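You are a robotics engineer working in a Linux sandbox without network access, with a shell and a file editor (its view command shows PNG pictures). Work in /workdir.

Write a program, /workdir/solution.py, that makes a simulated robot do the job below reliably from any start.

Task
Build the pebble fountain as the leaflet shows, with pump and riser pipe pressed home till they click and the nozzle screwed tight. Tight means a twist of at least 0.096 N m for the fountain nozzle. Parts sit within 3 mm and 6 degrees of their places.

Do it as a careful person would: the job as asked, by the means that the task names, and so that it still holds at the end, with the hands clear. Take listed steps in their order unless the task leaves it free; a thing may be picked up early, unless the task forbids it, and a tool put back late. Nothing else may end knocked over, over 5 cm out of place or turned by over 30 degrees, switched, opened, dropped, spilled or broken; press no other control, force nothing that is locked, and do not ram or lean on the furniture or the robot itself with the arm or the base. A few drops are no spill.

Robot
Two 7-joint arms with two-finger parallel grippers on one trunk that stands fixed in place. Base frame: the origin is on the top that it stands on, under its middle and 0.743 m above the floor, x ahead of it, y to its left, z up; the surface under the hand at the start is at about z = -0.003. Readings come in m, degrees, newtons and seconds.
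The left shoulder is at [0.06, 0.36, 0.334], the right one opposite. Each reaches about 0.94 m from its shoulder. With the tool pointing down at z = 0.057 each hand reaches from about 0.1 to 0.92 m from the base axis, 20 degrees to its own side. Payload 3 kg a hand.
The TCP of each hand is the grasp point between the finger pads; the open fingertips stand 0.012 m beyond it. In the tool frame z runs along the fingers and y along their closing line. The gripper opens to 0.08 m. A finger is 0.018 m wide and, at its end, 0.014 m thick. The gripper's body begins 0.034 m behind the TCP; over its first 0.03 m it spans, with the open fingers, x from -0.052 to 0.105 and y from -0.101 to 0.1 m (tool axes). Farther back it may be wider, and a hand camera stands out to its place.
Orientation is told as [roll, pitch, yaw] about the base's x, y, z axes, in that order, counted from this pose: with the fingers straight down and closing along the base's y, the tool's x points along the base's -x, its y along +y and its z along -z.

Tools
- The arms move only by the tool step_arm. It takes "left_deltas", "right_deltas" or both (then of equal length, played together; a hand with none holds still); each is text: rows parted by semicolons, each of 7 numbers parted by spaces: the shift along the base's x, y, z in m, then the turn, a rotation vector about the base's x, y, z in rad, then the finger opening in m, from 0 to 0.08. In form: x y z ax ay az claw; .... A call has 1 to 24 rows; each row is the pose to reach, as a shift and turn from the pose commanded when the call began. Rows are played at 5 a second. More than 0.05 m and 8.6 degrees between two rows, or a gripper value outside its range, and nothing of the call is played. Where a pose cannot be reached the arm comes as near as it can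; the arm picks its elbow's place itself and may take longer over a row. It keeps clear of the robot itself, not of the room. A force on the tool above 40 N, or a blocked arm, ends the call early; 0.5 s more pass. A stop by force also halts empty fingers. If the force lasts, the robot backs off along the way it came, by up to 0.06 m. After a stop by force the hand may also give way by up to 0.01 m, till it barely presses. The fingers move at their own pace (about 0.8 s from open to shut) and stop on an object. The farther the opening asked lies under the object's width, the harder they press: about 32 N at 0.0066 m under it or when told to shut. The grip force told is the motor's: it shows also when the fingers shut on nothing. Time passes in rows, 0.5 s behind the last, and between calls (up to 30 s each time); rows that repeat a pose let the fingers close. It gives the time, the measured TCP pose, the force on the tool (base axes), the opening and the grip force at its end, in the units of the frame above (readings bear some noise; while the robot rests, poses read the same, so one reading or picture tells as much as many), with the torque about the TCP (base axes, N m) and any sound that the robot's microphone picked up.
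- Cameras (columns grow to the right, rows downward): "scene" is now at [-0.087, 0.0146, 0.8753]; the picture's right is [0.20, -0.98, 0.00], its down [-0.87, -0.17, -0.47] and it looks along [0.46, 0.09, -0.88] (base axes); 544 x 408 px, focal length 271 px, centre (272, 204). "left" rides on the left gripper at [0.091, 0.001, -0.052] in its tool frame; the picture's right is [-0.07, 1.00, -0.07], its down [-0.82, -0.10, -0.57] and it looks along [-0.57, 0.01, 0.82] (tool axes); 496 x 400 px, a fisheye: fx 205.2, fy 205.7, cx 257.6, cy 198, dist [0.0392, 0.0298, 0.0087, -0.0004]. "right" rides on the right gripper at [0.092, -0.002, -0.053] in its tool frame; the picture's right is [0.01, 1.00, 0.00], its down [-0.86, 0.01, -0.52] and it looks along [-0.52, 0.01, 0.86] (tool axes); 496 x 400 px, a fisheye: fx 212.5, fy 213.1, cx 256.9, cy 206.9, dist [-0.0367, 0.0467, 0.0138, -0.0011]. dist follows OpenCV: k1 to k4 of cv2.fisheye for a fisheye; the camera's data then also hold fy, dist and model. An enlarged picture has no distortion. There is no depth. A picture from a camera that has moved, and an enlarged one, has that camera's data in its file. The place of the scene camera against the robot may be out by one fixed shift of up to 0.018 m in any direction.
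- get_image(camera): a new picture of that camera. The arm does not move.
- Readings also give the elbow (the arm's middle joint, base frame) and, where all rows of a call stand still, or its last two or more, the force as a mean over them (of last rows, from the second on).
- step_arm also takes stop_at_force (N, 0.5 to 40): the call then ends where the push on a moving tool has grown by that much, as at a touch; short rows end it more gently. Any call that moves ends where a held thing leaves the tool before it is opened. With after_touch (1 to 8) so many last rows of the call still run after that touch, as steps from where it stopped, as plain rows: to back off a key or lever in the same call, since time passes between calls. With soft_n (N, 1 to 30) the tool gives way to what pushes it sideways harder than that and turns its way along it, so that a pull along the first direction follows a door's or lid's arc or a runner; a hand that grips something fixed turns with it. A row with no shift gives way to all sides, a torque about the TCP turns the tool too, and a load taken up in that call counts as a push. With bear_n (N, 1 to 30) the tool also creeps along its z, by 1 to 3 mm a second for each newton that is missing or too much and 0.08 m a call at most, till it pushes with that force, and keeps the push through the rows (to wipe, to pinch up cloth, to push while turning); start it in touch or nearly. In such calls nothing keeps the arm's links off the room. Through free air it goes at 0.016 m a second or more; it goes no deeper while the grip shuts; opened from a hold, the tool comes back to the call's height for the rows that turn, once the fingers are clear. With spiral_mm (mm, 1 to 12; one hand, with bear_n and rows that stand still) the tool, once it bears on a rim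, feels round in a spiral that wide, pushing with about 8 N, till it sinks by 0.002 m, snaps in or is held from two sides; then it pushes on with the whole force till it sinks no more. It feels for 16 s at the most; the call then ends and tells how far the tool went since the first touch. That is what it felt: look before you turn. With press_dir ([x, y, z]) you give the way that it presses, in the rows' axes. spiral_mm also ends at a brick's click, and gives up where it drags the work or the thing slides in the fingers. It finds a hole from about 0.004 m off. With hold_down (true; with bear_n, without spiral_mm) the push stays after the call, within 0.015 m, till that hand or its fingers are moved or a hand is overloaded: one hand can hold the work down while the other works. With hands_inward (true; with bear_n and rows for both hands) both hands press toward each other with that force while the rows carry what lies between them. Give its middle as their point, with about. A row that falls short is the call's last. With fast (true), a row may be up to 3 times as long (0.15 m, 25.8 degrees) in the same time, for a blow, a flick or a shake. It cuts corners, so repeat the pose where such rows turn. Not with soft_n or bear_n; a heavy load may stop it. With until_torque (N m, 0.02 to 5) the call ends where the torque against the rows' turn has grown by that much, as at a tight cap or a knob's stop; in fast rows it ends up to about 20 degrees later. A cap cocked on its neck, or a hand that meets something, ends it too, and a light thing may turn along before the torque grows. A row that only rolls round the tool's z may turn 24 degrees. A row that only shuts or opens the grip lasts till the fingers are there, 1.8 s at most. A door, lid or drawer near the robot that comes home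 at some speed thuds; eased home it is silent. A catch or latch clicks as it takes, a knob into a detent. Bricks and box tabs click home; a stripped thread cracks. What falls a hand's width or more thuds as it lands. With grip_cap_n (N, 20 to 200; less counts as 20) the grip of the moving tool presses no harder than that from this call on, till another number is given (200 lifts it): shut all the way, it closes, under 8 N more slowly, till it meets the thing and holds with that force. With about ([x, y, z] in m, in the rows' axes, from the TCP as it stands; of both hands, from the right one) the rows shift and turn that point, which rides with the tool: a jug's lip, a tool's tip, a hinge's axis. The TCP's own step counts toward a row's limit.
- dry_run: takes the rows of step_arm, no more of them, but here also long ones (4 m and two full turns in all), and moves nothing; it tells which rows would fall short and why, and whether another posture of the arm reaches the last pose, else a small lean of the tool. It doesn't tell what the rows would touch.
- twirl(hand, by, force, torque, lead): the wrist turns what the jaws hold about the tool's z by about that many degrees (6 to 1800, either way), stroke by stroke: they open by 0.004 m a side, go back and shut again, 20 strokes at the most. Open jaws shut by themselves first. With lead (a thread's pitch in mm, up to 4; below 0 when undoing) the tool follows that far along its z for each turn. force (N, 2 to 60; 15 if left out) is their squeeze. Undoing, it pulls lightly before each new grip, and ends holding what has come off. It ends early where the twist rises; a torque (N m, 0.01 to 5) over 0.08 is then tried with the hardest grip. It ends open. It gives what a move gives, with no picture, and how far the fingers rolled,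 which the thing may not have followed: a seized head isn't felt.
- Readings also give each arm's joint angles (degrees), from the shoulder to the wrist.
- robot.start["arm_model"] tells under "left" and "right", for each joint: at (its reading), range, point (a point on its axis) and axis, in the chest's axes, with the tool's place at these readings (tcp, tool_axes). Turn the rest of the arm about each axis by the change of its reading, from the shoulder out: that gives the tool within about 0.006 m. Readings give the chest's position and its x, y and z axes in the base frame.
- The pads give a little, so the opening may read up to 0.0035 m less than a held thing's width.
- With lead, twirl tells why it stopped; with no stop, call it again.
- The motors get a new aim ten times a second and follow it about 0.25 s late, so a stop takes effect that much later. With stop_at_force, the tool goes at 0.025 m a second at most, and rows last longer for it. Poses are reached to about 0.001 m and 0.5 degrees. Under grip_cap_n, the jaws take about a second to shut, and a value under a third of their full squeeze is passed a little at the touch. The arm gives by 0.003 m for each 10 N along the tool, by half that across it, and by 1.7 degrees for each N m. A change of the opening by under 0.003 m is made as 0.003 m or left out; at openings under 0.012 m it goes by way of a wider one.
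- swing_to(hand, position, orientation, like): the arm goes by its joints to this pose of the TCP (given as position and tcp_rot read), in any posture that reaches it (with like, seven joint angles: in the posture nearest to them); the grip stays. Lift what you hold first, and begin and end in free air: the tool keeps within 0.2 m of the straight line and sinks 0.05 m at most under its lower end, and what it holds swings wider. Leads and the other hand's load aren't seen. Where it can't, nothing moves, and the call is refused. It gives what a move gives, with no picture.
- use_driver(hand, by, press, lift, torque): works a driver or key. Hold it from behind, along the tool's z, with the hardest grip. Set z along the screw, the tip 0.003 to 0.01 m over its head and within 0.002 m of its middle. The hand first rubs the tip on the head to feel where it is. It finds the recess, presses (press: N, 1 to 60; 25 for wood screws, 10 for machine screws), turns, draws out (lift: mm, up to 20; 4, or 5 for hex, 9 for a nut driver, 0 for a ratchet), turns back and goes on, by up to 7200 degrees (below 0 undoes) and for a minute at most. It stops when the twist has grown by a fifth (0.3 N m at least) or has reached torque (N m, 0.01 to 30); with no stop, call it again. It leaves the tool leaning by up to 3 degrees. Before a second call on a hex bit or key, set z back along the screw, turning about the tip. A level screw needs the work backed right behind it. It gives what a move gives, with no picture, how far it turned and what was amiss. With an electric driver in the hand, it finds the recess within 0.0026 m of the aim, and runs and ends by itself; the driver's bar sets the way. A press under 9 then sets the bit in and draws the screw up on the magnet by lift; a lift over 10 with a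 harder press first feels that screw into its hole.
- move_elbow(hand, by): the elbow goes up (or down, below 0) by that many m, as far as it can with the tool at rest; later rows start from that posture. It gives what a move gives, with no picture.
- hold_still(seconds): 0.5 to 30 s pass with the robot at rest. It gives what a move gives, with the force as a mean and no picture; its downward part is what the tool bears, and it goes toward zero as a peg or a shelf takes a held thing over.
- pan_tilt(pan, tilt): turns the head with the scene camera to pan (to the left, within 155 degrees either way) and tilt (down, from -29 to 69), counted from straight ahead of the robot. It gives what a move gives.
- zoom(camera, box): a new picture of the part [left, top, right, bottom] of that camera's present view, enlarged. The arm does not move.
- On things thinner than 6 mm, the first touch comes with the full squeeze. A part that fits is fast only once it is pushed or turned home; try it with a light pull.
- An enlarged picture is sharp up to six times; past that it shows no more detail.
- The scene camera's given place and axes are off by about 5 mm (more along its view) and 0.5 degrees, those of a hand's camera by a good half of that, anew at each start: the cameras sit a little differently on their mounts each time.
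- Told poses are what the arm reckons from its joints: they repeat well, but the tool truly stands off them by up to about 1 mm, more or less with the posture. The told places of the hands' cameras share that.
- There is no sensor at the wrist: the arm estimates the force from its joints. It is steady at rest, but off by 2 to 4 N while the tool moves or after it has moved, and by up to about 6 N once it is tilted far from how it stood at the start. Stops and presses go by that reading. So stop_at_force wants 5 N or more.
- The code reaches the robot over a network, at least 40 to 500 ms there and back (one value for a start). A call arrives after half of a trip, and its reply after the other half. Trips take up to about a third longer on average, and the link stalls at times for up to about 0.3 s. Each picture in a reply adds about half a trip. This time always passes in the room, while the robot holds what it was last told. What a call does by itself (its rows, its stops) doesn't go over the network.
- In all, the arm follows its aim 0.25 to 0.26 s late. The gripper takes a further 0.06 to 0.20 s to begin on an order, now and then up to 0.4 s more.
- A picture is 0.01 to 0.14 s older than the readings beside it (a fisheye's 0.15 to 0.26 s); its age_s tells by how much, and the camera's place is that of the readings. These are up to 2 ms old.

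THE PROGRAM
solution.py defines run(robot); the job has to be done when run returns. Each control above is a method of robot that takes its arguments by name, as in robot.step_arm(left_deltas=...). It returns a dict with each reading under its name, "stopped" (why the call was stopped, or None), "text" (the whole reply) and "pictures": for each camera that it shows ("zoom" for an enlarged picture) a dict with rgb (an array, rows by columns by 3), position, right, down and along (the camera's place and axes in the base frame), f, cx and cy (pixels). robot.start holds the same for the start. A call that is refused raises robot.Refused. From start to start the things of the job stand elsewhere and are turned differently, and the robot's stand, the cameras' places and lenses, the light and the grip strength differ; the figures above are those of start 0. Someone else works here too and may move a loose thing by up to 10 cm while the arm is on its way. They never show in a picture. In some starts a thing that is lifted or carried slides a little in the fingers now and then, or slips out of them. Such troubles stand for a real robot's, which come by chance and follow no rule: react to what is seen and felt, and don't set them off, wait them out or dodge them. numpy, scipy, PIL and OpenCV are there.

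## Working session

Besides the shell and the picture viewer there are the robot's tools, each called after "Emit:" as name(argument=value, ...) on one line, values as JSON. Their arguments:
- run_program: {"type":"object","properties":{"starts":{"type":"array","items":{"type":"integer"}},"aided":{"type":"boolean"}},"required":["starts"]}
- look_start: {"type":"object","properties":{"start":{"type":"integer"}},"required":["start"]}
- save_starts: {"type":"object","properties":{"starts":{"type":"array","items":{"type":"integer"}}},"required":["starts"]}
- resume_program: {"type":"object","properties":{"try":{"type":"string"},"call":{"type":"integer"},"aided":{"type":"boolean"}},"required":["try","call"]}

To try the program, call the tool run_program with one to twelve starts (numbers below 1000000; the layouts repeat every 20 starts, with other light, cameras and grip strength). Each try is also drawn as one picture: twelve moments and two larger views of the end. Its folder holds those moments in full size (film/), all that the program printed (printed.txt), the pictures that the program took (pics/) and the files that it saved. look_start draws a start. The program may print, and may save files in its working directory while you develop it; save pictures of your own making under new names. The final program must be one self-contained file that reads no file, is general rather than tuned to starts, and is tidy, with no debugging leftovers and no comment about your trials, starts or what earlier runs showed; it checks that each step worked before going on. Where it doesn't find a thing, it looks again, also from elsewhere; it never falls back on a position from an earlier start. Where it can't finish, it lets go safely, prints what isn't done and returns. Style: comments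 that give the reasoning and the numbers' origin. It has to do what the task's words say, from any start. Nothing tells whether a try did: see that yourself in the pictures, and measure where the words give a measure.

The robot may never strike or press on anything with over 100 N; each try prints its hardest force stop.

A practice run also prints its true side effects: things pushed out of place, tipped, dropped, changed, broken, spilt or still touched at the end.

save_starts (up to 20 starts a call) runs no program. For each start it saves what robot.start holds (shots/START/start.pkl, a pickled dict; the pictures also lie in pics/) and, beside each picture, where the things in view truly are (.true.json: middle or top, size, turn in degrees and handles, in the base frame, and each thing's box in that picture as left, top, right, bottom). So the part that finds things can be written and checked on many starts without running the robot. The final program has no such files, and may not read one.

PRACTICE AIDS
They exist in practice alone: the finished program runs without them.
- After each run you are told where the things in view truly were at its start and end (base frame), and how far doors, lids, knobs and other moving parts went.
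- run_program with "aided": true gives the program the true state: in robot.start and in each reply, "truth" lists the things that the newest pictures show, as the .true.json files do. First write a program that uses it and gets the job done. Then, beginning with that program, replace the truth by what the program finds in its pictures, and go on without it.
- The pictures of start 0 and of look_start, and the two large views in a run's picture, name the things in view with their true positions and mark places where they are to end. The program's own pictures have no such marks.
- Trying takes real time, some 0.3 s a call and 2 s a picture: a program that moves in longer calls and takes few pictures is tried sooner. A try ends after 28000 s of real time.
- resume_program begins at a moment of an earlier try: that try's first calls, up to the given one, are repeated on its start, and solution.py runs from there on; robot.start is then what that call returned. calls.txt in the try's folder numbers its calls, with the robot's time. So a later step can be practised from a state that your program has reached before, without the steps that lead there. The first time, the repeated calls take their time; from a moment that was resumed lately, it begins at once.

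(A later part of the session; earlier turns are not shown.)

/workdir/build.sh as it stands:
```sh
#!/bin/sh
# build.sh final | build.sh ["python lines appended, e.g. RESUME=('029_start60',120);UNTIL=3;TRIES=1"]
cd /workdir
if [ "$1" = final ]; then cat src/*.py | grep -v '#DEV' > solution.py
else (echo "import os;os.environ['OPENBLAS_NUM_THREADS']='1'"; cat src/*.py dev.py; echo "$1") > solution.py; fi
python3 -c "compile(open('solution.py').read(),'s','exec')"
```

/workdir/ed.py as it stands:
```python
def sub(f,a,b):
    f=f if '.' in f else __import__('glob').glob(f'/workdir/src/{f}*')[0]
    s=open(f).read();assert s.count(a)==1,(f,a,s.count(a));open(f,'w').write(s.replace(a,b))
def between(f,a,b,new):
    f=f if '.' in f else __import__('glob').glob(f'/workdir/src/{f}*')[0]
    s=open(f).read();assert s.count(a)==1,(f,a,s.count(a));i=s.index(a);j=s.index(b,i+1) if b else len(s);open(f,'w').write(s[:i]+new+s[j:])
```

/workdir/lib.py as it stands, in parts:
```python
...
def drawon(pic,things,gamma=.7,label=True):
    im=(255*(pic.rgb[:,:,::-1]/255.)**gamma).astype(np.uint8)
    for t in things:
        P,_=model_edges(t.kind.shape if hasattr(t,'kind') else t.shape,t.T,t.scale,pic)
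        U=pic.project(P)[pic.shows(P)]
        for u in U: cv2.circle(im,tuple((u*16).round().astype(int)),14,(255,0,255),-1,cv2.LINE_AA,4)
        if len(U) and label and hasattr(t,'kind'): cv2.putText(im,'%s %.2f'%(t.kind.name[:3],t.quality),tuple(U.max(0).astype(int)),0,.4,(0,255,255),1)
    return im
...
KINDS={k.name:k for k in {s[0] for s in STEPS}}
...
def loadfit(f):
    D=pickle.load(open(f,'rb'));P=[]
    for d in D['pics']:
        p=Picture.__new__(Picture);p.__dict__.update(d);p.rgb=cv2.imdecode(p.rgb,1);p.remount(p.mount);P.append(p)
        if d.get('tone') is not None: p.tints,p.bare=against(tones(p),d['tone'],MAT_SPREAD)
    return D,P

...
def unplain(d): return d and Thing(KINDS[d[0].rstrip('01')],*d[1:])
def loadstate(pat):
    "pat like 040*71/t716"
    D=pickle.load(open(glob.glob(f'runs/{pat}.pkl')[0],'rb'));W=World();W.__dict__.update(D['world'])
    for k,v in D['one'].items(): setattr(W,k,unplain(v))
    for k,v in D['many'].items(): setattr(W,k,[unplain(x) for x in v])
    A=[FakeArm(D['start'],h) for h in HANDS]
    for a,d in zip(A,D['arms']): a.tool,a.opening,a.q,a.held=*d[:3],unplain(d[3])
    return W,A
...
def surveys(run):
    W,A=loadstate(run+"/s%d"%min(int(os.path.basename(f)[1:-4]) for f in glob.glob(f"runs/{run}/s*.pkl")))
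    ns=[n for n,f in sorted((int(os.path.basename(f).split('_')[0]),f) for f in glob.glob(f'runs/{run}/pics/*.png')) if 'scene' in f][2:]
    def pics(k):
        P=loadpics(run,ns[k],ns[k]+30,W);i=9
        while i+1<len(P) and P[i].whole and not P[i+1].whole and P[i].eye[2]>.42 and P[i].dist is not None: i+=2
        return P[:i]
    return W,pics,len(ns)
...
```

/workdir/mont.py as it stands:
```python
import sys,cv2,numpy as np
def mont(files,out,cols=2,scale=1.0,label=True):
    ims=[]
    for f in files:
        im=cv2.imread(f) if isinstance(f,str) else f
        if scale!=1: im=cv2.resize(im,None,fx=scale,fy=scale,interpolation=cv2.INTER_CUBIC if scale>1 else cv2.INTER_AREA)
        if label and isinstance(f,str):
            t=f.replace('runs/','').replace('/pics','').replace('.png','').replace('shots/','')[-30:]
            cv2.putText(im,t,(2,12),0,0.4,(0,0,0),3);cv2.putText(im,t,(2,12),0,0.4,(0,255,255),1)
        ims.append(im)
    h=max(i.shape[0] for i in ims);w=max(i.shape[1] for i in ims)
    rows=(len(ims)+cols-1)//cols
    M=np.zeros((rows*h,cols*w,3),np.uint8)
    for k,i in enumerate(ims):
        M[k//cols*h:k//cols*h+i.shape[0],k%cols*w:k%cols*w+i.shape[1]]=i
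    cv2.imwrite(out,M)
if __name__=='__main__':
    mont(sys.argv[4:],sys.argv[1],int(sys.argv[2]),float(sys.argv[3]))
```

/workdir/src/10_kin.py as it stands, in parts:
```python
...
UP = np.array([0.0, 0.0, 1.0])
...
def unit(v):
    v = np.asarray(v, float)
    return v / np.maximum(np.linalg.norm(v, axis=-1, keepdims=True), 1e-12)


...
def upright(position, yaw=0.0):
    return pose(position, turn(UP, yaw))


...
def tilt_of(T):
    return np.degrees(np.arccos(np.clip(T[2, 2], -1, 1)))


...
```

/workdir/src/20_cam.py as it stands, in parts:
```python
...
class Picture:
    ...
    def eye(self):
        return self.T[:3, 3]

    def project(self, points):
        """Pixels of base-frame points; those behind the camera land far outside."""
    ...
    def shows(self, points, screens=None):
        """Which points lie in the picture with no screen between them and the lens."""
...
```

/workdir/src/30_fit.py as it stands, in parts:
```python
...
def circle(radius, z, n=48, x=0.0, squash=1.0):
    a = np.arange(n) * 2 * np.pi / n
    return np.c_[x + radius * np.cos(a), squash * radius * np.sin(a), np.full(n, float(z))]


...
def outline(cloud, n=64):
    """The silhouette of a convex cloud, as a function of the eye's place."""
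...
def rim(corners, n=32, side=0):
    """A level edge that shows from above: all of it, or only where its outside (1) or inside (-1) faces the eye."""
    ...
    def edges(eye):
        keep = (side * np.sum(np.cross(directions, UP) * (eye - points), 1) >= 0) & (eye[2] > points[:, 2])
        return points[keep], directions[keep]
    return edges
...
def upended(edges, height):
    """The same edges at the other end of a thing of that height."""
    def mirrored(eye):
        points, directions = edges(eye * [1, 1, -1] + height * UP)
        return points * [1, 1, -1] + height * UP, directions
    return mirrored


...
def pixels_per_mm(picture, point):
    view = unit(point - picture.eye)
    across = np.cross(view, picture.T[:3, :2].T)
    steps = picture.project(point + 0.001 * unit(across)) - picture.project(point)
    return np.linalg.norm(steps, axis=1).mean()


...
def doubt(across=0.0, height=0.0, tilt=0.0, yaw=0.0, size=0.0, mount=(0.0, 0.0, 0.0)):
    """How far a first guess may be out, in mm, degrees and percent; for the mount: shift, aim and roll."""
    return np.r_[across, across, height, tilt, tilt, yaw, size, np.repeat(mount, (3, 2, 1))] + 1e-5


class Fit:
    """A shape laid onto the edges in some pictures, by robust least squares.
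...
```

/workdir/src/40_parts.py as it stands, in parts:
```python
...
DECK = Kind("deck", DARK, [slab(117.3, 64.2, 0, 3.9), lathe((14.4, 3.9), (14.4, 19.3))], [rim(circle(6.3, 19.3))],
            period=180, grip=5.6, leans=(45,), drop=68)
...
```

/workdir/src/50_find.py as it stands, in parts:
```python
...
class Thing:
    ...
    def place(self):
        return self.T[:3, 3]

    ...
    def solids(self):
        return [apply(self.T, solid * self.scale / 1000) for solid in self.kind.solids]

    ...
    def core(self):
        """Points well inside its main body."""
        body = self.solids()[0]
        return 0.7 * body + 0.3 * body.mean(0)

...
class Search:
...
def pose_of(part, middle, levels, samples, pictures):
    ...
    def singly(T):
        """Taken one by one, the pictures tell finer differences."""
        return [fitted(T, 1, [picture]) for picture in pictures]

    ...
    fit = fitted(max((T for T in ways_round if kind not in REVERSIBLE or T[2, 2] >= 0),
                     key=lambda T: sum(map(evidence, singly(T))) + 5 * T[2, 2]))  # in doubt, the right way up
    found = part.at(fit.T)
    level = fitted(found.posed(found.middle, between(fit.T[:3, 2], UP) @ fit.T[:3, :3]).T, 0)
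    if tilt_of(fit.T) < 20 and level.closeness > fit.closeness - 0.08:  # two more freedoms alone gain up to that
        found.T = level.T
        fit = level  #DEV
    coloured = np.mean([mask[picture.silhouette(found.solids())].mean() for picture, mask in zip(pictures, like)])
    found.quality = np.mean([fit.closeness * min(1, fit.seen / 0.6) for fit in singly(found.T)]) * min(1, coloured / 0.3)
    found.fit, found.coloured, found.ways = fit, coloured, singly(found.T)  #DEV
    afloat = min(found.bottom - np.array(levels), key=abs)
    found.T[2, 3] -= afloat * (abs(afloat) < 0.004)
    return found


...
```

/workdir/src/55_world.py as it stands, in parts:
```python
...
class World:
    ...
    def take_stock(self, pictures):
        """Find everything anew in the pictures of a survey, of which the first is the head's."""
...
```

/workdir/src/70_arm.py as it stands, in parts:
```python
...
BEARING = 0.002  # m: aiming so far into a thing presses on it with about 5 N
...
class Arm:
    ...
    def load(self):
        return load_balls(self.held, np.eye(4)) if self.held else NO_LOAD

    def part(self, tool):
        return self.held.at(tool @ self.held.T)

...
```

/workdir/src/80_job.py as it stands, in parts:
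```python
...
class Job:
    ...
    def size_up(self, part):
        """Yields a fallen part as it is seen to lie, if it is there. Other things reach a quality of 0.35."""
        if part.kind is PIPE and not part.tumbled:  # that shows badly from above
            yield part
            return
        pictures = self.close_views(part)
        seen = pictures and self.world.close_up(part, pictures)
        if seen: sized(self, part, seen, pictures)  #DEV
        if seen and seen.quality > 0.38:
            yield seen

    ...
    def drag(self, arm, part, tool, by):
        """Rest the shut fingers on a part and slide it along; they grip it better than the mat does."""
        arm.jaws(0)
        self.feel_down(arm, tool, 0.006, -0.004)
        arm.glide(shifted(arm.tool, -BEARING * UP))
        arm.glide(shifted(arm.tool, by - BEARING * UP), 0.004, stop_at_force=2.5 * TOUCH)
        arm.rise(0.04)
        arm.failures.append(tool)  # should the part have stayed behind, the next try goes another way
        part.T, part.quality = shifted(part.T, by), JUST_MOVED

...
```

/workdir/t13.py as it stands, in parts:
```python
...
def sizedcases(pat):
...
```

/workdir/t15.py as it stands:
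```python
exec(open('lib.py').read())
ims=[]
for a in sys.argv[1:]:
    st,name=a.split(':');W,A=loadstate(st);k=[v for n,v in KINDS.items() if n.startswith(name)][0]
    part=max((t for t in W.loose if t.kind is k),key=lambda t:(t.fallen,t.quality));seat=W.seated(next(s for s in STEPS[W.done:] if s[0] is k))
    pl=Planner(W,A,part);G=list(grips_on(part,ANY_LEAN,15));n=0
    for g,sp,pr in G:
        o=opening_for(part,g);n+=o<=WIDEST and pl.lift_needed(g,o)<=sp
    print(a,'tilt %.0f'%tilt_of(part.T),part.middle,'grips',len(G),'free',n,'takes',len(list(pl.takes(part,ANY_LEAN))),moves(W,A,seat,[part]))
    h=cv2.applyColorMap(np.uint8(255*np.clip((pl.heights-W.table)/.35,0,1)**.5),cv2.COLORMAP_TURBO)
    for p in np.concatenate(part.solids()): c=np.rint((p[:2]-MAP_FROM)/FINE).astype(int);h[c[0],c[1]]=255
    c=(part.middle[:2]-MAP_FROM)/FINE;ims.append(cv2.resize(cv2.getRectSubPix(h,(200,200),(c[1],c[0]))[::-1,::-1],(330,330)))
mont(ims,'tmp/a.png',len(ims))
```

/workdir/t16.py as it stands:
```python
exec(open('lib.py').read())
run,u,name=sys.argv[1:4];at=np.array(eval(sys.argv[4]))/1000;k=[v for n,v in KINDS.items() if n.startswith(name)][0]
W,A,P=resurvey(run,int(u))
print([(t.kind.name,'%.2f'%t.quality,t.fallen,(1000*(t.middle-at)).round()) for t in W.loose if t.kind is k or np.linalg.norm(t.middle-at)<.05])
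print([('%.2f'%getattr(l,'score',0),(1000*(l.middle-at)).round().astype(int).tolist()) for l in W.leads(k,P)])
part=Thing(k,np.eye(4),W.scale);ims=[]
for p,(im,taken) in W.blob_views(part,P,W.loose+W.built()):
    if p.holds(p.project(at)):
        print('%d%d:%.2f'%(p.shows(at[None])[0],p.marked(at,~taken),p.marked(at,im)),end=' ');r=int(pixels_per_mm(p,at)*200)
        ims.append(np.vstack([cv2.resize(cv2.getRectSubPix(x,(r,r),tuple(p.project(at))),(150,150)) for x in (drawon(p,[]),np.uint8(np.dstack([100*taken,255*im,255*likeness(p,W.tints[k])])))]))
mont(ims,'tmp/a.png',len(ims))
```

View /workdir/tmp/a.png

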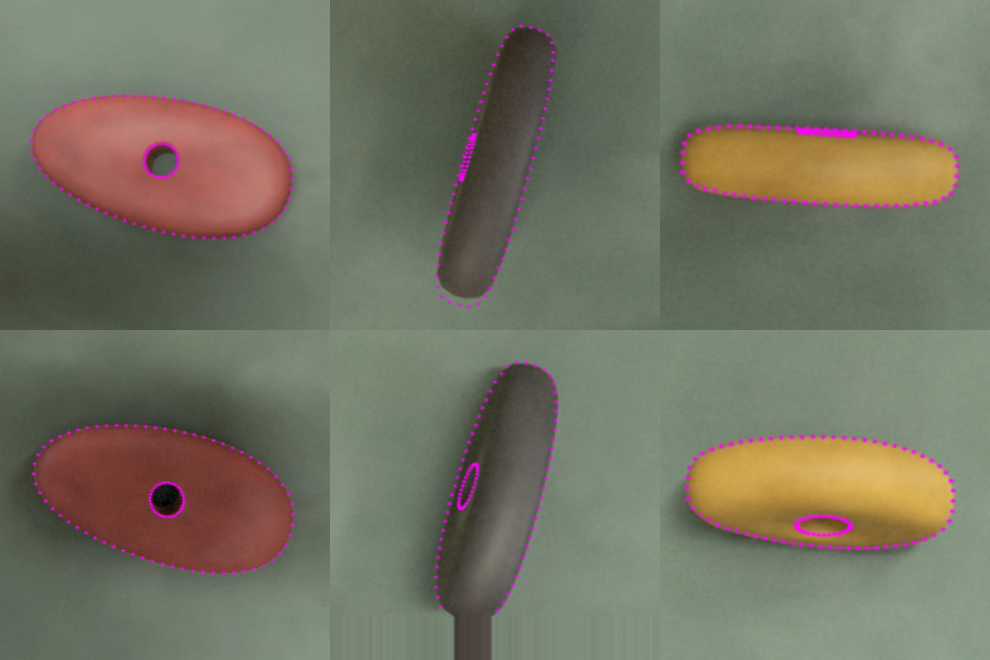

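```bash
cd /workdir && cat > tmp/e.py <<'EOF'
exec(open('ed.py').read())
sub('30',"""        keep = (side * np.sum(np.cross(directions, UP) * (eye - points), 1) >= 0) & (eye[2] > points[:, 2])
""","""        sight = unit(eye - points)
        keep = (side * np.sum(np.cross(directions, UP) * sight, 1) >= 0) & (sight[:, 2] > 0.2)
""")
EOF
./py tmp/e.py; cat > tmp/x.py <<'EOF'
exec(open('t13.py').read())
C=[]
for f,there in sizedcases('05[78]*'):
    D=pickle.load(open(f,'rb'));part=unplain(D['part'])
    if part.kind.period==360 and there and D['support']>.45: C.append((D,loadfit(f)[1],part))
E=[c for c in C if abs(tilt_of(c[0]['T'])-90)<10];Fl=[c for c in C if abs(tilt_of(c[0]['T'])-90)>80][::3];print(len(E),len(Fl))
def shape(k,p,q,h):
    loop=k.solids[0][6*48:7*48]*[1,1,0];H=2*k.waist
    c=np.concatenate([loop*(1-abs(v)**p)**q+UP*H*(1+h*v)/2 for v in np.sin(np.linspace(-1.45,1.45,13))]);r=rim(circle(6.45,H*(1+h)/2-.3))
    return [outline(c),r,upended(r,H)]
for prm in ((4,.2,1),(4,.25,1),(4,.25,.96),(3,.2,1),(3,.25,1),(3,.33,1),(2.5,.2,1),(2,.2,1),(3,.25,.96)):
    print(prm,['%.3f'%np.mean([Fit(shape(part.kind,*prm),[p],D['T'],part.scale,doubt(3,3,2,8),2).closeness for D,P,part in S for p in P]) for S in (E,Fl)])
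EOF
timeout 550 ./py tmp/x.py
```

```text
11 12
(4, 0.2, 1) ['0.515', '0.666']
(4, 0.25, 1) ['0.481', '0.670']
(4, 0.25, 0.96) ['0.436', '0.674']
(3, 0.2, 1) ['0.476', '0.672']
(3, 0.25, 1) ['0.428', '0.669']
(3, 0.33, 1) ['0.380', '0.665']
(2.5, 0.2, 1) ['0.436', '0.664']
(2, 0.2, 1) ['0.406', '0.652']
(3, 0.25, 0.96) ['0.404', '0.664']
```

```bash
cd /workdir && cat > tmp/e.py <<'EOF'
exec(open('ed.py').read())
sub('50',"""    found.quality = np.mean([fit.closeness * min(1, fit.seen / 0.6) for fit in singly(found.T)]) * min(1, coloured / 0.3)
""","""    found.quality = np.mean([fit.closeness * min(1, fit.seen / 0.6) for fit in singly(found.T)])
    found.quality *= np.interp(coloured, (0, 0.3, 0.5, 1), (0, 1, 1, 1.5))
""")
sub('80',"if seen and seen.quality > 0.38:","if seen and seen.quality > 0.4:")
sub('80',"by - BEARING * UP), 0.004, stop_at_force","by - BEARING * UP), 0.003, stop_at_force")
EOF
./py tmp/e.py; cp -r src src.bak7
./build.sh "DROPS=list(range(19));PDROP=.3;PFAR=.6"
```

```text
(no output)
```

Emit:
run_program(starts=[168,169,170,172,173])

```text
start 168: the program ran to its end; ended at 2540 s after 1642 calls; force stops 0; side effects: none; picture: runs/059_start168/film.png
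truly, at the start (base frame, m): fountain basin middle [0.41, 0.115, 0.026], turned -106.0 degrees; filter cartridge middle [0.271, -0.083, 0.011], turned 108.0 degrees; filter cartridge middle [0.187, 0.28, 0.011], turned 65.0 degrees; fountain deck middle [0.238, 0.52, 0.004], turned 81.0 degrees; candle cup middle [0.417, -0.08, 0.0], turned 173.0 degrees; tea light middle [0.405, -0.207, 0.002], turned -169.0 degrees; candle cup middle [0.497, -0.12, 0.0], turned 26.0 degrees; tea light middle [0.385, -0.326, 0.002], turned 112.0 degrees; grey pebble middle [0.286, -0.274, 0.003], turned -109.0 degrees; red pebble middle [0.533, 0.067, 0.003], turned 38.0 degrees; spacer ring middle [0.466, 0.46, 0.01], turned -32.0 degrees; white pebble middle [0.094, 0.094, 0.002], turned 51.0 degrees; spacer ring middle [0.734, 0.317, 0.0], turned 177.0 degrees; black pebble middle [0.183, -0.246, 0.002], turned -162.0 degrees; spacer ring middle [0.636, 0.248, 0.0], turned -50.0 degrees; yellow pebble middle [0.13, -0.06, 0.002], turned 166.0 degrees
truly, at the end (base frame, m): fountain basin middle [0.41, 0.115, 0.026], turned -105.0 degrees; fountain deck middle [0.41, 0.114, 0.057], turned 75.0 degrees; candle cup middle [0.29, -0.11, 0.0], turned 173.0 degrees; tea light middle [0.47, -0.12, 0.002], turned -169.0 degrees; candle cup middle [0.21, -0.021, 0.0], turned 87.0 degrees; tea light middle [0.385, -0.326, 0.002], turned 112.0 degrees; grey pebble middle [0.41, 0.113, 0.076], turned -106.0 degrees; red pebble middle [0.409, 0.113, 0.106], turned -80.0 degrees; white pebble middle [0.409, 0.115, 0.135], turned -126.0 degrees; black pebble middle [0.409, 0.116, 0.164], turned -91.0 degrees; yellow pebble middle [0.41, 0.115, 0.192], turned -115.0 degrees; fountain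 nozzle middle [0.833, 0.184, 0.007], turned -116.0 degrees
dev drop filter at [0.37 0.14 0.25]
dev drop grey pebble at [ 0.29 -0.27  0.07]
no red pebble can be reached
dev drop nozzle at [0.5  0.13 0.27]
dev drop white pebble at [0.09 0.09 0.11]
dev drop black pebble at [0.34 0.   0.27]
dev drop ring at [0.53 0.19 0.27]
no nozzle can be reached
no nozzle is to be seen
no nozzle is to be seen
no nozzle can be reached
no nozzle can be reached
no nozzle can be reached
no nozzle can be reached
no nozzle can be reached
Not done: nozzle, cup, cup, tea light, tea light
steps 14 calls 1642 real 2363 cpu 567 MB 660

start 169: the program ran to its end; ended at 1958 s after 1224 calls; force stops 0; side effects: none; picture: runs/059_start169/film.png
truly, at the start (base frame, m): fountain basin middle [0.406, 0.021, 0.022], turned -105.0 degrees; filter cartridge middle [0.106, 0.16, 0.008], turned 121.0 degrees; filter cartridge middle [0.36, -0.15, 0.008], turned 174.0 degrees; fountain deck middle [0.325, 0.361, 0.001], turned 100.0 degrees; candle cup middle [0.422, -0.19, -0.002], turned 154.0 degrees; tea light middle [0.249, -0.446, -0.001], turned -108.0 degrees; candle cup middle [0.503, -0.344, -0.002], turned -28.0 degrees; tea light middle [0.449, -0.273, -0.001], turned 76.0 degrees; grey pebble middle [0.383, -0.381, 0.0], turned 89.0 degrees; spacer ring middle [0.649, 0.107, -0.003], turned -14.0 degrees; red pebble middle [0.099, -0.122, 0.0], turned 120.0 degrees; spacer ring middle [0.722, 0.259, -0.003], turned 169.0 degrees; white pebble middle [0.514, -0.171, 0.0], turned -119.0 degrees; spacer ring middle [0.538, 0.114, -0.003], turned -40.0 degrees; black pebble middle [0.24, -0.307, 0.0], turned 84.0 degrees; spacer ring middle [0.365, 0.203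, -0.003], turned 64.0 degrees
truly, at the end (base frame, m): fountain basin middle [0.406, 0.021, 0.022], turned -105.0 degrees; fountain deck middle [0.405, 0.021, 0.053], turned 74.0 degrees; candle cup middle [0.43, 0.107, 0.054], turned 125.0 degrees; tea light middle [0.382, -0.065, 0.059], turned -153.0 degrees; candle cup middle [0.382, -0.065, 0.054], turned 47.0 degrees; tea light middle [0.43, 0.107, 0.059], turned 150.0 degrees; grey pebble middle [0.406, 0.019, 0.072], turned -106.0 degrees; red pebble middle [0.406, 0.019, 0.101], turned -91.0 degrees; white pebble middle [0.405, 0.021, 0.129], turned -125.0 degrees; black pebble middle [0.405, 0.022, 0.157], turned -90.0 degrees; yellow pebble middle [0.407, 0.021, 0.185], turned -115.0 degrees; fountain nozzle middle [0.406, 0.021, 0.206], turned 98.0 degrees
dev drop white pebble at [ 0.44 -0.06  0.26]
dev drop ring at [0.54 0.12 0.26]
dev drop nozzle at [0.44 0.23 0.26]
dev drop cup at [ 0.42 -0.11  0.28]
The fountain is built.
steps 19 calls 1224 real 2025 cpu 220 MB 610

start 170: the program ran to its end; ended at 1977 s after 1171 calls; force stops 0; side effects: none; picture: runs/059_start170/film.png
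truly, at the start (base frame, m): fountain basin middle [0.336, 0.132, 0.03], turned -81.0 degrees; filter cartridge middle [0.123, 0.173, 0.016], turned 19.0 degrees; filter cartridge middle [0.16, 0.128, 0.016], turned -107.0 degrees; fountain deck middle [0.225, 0.415, 0.009], turned 100.0 degrees; candle cup middle [0.215, 0.013, 0.006], turned 102.0 degrees; tea light middle [0.367, -0.055, 0.007], turned -116.0 degrees; candle cup middle [0.202, -0.366, 0.006], turned -124.0 degrees; tea light middle [0.42, -0.127, 0.007], turned -107.0 degrees; grey pebble middle [0.279, -0.126, 0.008], turned -67.0 degrees; spacer ring middle [0.522, 0.305, 0.005], turned -61.0 degrees; red pebble middle [0.521, -0.16, 0.008], turned 25.0 degrees; spacer ring middle [0.538, 0.466, 0.005], turned -64.0 degrees; white pebble middle [0.502, 0.106, 0.008], turned 152.0 degrees; spacer ring middle [0.526, 0.248, 0.005], turned -88.0 degrees; black pebble middle [0.369, -0.221, 0.008], turned 16.0 degrees; spacer ring middle [0.47, 0.268, 0.005], turned 87.0 degrees
truly, at the end (base frame, m): fountain basin middle [0.335, 0.132, 0.03], turned -81.0 degrees; fountain deck middle [0.336, 0.132, 0.06], turned 99.0 degrees; candle cup middle [0.323, 0.216, 0.06], turned -99.0 degrees; tea light middle [0.323, 0.216, 0.065], turned 27.0 degrees; candle cup middle [0.349, 0.048, 0.06], turned 154.0 degrees; tea light middle [0.348, 0.048, 0.065], turned -53.0 degrees; grey pebble middle [0.336, 0.131, 0.077], turned -79.0 degrees; red pebble middle [0.337, 0.13, 0.105], turned -56.0 degrees; white pebble middle [0.335, 0.132, 0.133], turned -101.0 degrees; black pebble middle [0.335, 0.133, 0.16], turned -66.0 degrees; spacer ring middle [0.335, 0.132, 0.146], turned 65.0 degrees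; yellow pebble middle [0.336, 0.133, 0.187], turned -91.0 degrees; fountain nozzle middle [0.335, 0.132, 0.207], turned -61.0 degrees; centre column middle [0.391, 0.69, 0.067], turned 101.0 degrees
dev drop red pebble at [ 0.52 -0.16  0.05]
dev drop ring at [0.46 0.2  0.26]
dev drop white pebble at [0.5  0.11 0.06]
dev drop black pebble at [ 0.37 -0.22  0.06]
The fountain is built.
steps 19 calls 1171 real 1961 cpu 242 MB 600

start 172: the program ran to its end; ended at 750 s after 424 calls; force stops 0; side effects: none; picture: runs/059_start172/film.png
truly, at the start (base frame, m): fountain basin middle [0.325, 0.124, 0.031], turned -90.0 degrees; filter cartridge middle [0.497, 0.008, 0.017], turned -64.0 degrees; filter cartridge middle [0.086, 0.22, 0.017], turned -174.0 degrees; fountain deck middle [0.244, 0.393, 0.01], turned -88.0 degrees; candle cup middle [0.346, -0.172, 0.006], turned 19.0 degrees; tea light middle [0.542, 0.189, 0.008], turned -179.0 degrees; candle cup middle [0.452, -0.111, 0.006], turned 85.0 degrees; tea light middle [0.511, -0.218, 0.008], turned -5.0 degrees; grey pebble middle [0.144, 0.064, 0.009], turned 26.0 degrees; spacer ring middle [0.244, 0.548, 0.006], turned -141.0 degrees; red pebble middle [0.435, -0.281, 0.009], turned -98.0 degrees; white pebble middle [0.561, -0.294, 0.008], turned 101.0 degrees; spacer ring middle [0.559, 0.291, 0.006], turned -30.0 degrees; black pebble middle [0.225, -0.231, 0.008], turned -3.0 degrees; spacer ring middle [0.35, 0.406, 0.016], turned 114.0 degrees; yellow pebble middle [0.232, -0.136, 0.008], turned -62.0 degrees
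truly, at the end (base frame, m): fountain basin middle [0.325, 0.125, 0.031], turned -90.0 degrees; filter cartridge middle [0.325, 0.163, 0.026], turned -90.0 degrees; filter cartridge middle [0.325, 0.086, 0.026], turned 90.0 degrees; fountain deck middle [0.244, 0.393, 0.01], turned -88.0 degrees; candle cup middle [0.346, -0.172, 0.006], turned 19.0 degrees; tea light middle [0.542, 0.189, 0.008], turned -179.0 degrees; candle cup middle [0.452, -0.111, 0.006], turned 85.0 degrees; tea light middle [0.511, -0.218, 0.008], turned -5.0 degrees; grey pebble middle [0.144, 0.064, 0.009], turned 26.0 degrees; spacer ring middle [0.244, 0.548, 0.006], turned -141.0 degrees; red pebble middle [0.435, -0.281, 0.009], turned -98.0 degrees; spacer ring middle [0.211, 0.165, 0.006], turned -108.0 degrees; white pebble middle [0.561, -0.294, 0.008], turned 101.0 degrees; black pebble middle [0.225, -0.231, 0.008], turned -3.0 degrees; spacer ring middle [0.35, 0.406, 0.016], turned 114.0 degrees; yellow pebble middle [0.232, -0.136, 0.008], turned -62.0 degrees
the filter slipped out of the fingers
no deck is to be seen
ound += self.size_up(lead)
  File "solution.py", line 2324, in size_up
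    seen = pictures and self.world.close_up(part, pictures)
                        ~~~~~~~~~~~~~~~~~~~^^^^^^^^^^^^^^^^
  File "solution.py", line 1391, in close_up
    votes = blob_votes(self.blob_views(part, pictures, self.loose + self.built()), cells, occlusion=True)
                       ~~~~~~~~~~~~~~~^^^^^^^^^^^^^^^^^^^^^^^^^^^^^^^^^^^^^^^^^^^
  File "solution.py", line 1352, in blob_views
    return [(picture, blobs(part, self.tints[part.kind], picture, known)) for picture in pictures if not picture.whole]
                                  ~~~~~~~~~~^^^^^^^^^^^
KeyError: <<run_path>.Kind object at 0x7f89b2ce8490>

steps 4 calls 424 real 690 cpu 138 MB 591

start 173: the program ran to its end; ended at 2910 s after 1627 calls; force stops 0; side effects: none; picture: runs/059_start173/film.png
truly, at the start (base frame, m): fountain basin middle [0.337, 0.098, 0.027], turned -79.0 degrees; filter cartridge middle [0.14, 0.057, 0.012], turned -32.0 degrees; filter cartridge middle [0.223, 0.097, 0.012], turned 128.0 degrees; fountain deck middle [0.222, 0.373, 0.005], turned -85.0 degrees; candle cup middle [0.431, -0.154, 0.001], turned -94.0 degrees; tea light middle [0.486, 0.02, 0.003], turned 30.0 degrees; candle cup middle [0.455, -0.094, 0.001], turned -103.0 degrees; tea light middle [0.501, -0.278, 0.003], turned 105.0 degrees; grey pebble middle [0.169, -0.198, 0.004], turned 103.0 degrees; red pebble middle [0.317, -0.095, 0.004], turned 8.0 degrees; spacer ring middle [0.462, 0.137, 0.001], turned 6.0 degrees; white pebble middle [0.386, -0.295, 0.003], turned 103.0 degrees; spacer ring middle [0.556, 0.338, 0.001], turned -141.0 degrees; black pebble middle [0.278, -0.191, 0.003], turned -105.0 degrees; spacer ring middle [0.636, 0.278, 0.001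], turned 1.0 degrees; yellow pebble middle [0.333, -0.334, 0.003], turned 148.0 degrees
truly, at the end (base frame, m): fountain basin middle [0.337, 0.098, 0.027], turned -79.0 degrees; fountain deck middle [0.337, 0.098, 0.059], turned -79.0 degrees; candle cup middle [0.319, 0.187, 0.059], turned -37.0 degrees; tea light middle [0.355, 0.008, 0.064], turned 19.0 degrees; candle cup middle [0.355, 0.008, 0.059], turned -77.0 degrees; tea light middle [0.318, 0.187, 0.064], turned 96.0 degrees; grey pebble middle [0.337, 0.097, 0.077], turned -77.0 degrees; red pebble middle [0.338, 0.096, 0.107], turned -53.0 degrees; spacer ring middle [0.337, 0.097, 0.151], turned 137.0 degrees; white pebble middle [0.336, 0.098, 0.137], turned -98.0 degrees; black pebble middle [0.336, 0.099, 0.165], turned -63.0 degrees; spacer ring middle [0.337, 0.098, 0.122], turned 43.0 degrees; yellow pebble middle [0.337, 0.098, 0.194], turned -89.0 degrees; fountain nozzle middle [0.337, 0.098, 0.215], turned -91.0 degrees; centre column middle [0.467, 0.621, 0.068], turned 92.0 degrees
dev drop pump at [0.23 0.04 0.25]
dev drop pipe at [0.43 0.5  0.22]
dev drop grey pebble at [ 0.23 -0.09  0.27]
dev drop ring at [0.48 0.26 0.27]
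dev drop ring at [0.37 0.11 0.28]
dev drop yellow pebble at [ 0.34 -0.03  0.27]
dev drop cup at [ 0.43 -0.15  0.07]
dev drop tea light at [ 0.5  -0.28  0.12]
dev drop tea light at [0.49 0.02 0.06]
The fountain is built.
steps 19 calls 1627 real 2619 cpu 445 MB 617
```

```bash
cd /workdir && ls runs/059_start172/[st]*.pkl | sed 's/.*\///' | tr '\n' ' '; cat >> lib.py <<'EOF'
def restock(run,dump,k):
    "survey k of a run, replayed in the state of a dump"
    W0,pics,n=surveys(run);W,A=loadstate(f'{run}/{dump}');D=pickle.load(open(f'runs/{run}/{dump}.pkl','rb'))
    W.lost={KINDS[n]:v for n,v in D['lost'].items()};W.tints={KINDS[n]:list(np.float32(v)) for n,v in (D['tints'] or {}).items()}
    if k: W.first_parts=W0.loose;W.first_pictures=pics(0)
    P=pics(k);W.take_stock(P);return W,A,P
EOF
sed -i 's/P=loadpics(run,ns\[k\],ns\[k\]+30,W)/P=loadpics(run,ns[k],ns[k]+34,W)/; s/P\[i\].eye\[2\]>.42/P[i].eye[2]>.45/' lib.py
cat > tmp/x.py <<'EOF'
exec(open('lib.py').read())
run='059_start172'
fs=sorted(glob.glob(f'runs/{run}/[st]*.pkl'),key=os.path.getmtime)
for f in fs:
    W,A=loadstate(f[5:-4]);print(f[-8:],len(W.loose),[(t.quality,t.place) for t in W.loose if t.kind is DECK])
ims=[]
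for k,d in ((0,fs[0]),(1,[f for f in fs if '/t' in f][0])):
    W,A,P=restock(run,os.path.basename(d)[:-4],k)
    print([(P.index(t.pic),'%.2f'%t.quality,t.place[:2]) for t in W.all if t.kind is DECK])
    deck=Thing(DECK,upright([.244,.393,W.table],-88),W.scale)
    for i,p in enumerate(P):
        if p.shows(deck.core()).mean()>.6:
            u=p.project(deck.place);r=int(pixels_per_mm(p,deck.place)*400);im=drawon(p,[]);im[p.bare]=im[p.bare]*[1,1,.4]
            ims.append(cv2.putText(cv2.resize(cv2.getRectSubPix(im,(r,r),tuple(u)),(220,220)),'%d:%d'%(k,i),(2,14),0,.5,(0,255,255)))
mont(ims,'tmp/a.png',5)
EOF
timeout 500 ./py tmp/x.py
```

```text
s124.pkl s181.pkl s260.pkl s339.pkl s373.pkl s87.pkl t205.pkl t373.pkl /s87.pkl 18 []
s124.pkl 17 []
s181.pkl 16 []
t205.pkl 15 []
s260.pkl 16 []
s339.pkl 15 []
s373.pkl 14 []
t373.pkl 14 []Traceback (most recent call last):
  File "/workdir/tmp/x.py", line 8, in <module>
    W,A,P=restock(run,os.path.basename(d)[:-4],k)
          ~~~~~~~^^^^^^^^^^^^^^^^^^^^^^^^^^^^^^^^
  File "<string>", line 123, in restock
  File "src/55_world.py", line 207, in take_stock
    found = self.weighed(self.find_parts(kinds, pictures), close)
  File "src/55_world.py", line 296, in weighed
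    then, now = (tints_at(thing.core(), some) for some in (earlier, pictures))
    ^^^^^^^^^
  File "src/55_world.py", line 296, in <genexpr>
    then, now = (tints_at(thing.core(), some) for some in (earlier, pictures))
                 ~~~~~~~~^^^^^^^^^^^^^^^^^^^^
  File "src/55_world.py", line 55, in tints_at
    return np.concatenate([p.sample(p.project(spots)[None], p.tints)[0][p.shows(spots)] for p in pictures])
           ~~~~~~~~~~~~~~^^^^^^^^^^^^^^^^^^^^^^^^^^^^^^^^^^^^^^^^^^^^^^^^^^^^^^^^^^^^^^^^^^^^^^^^^^^^^^^^^^
ValueError: need at least one array to concatenate
```

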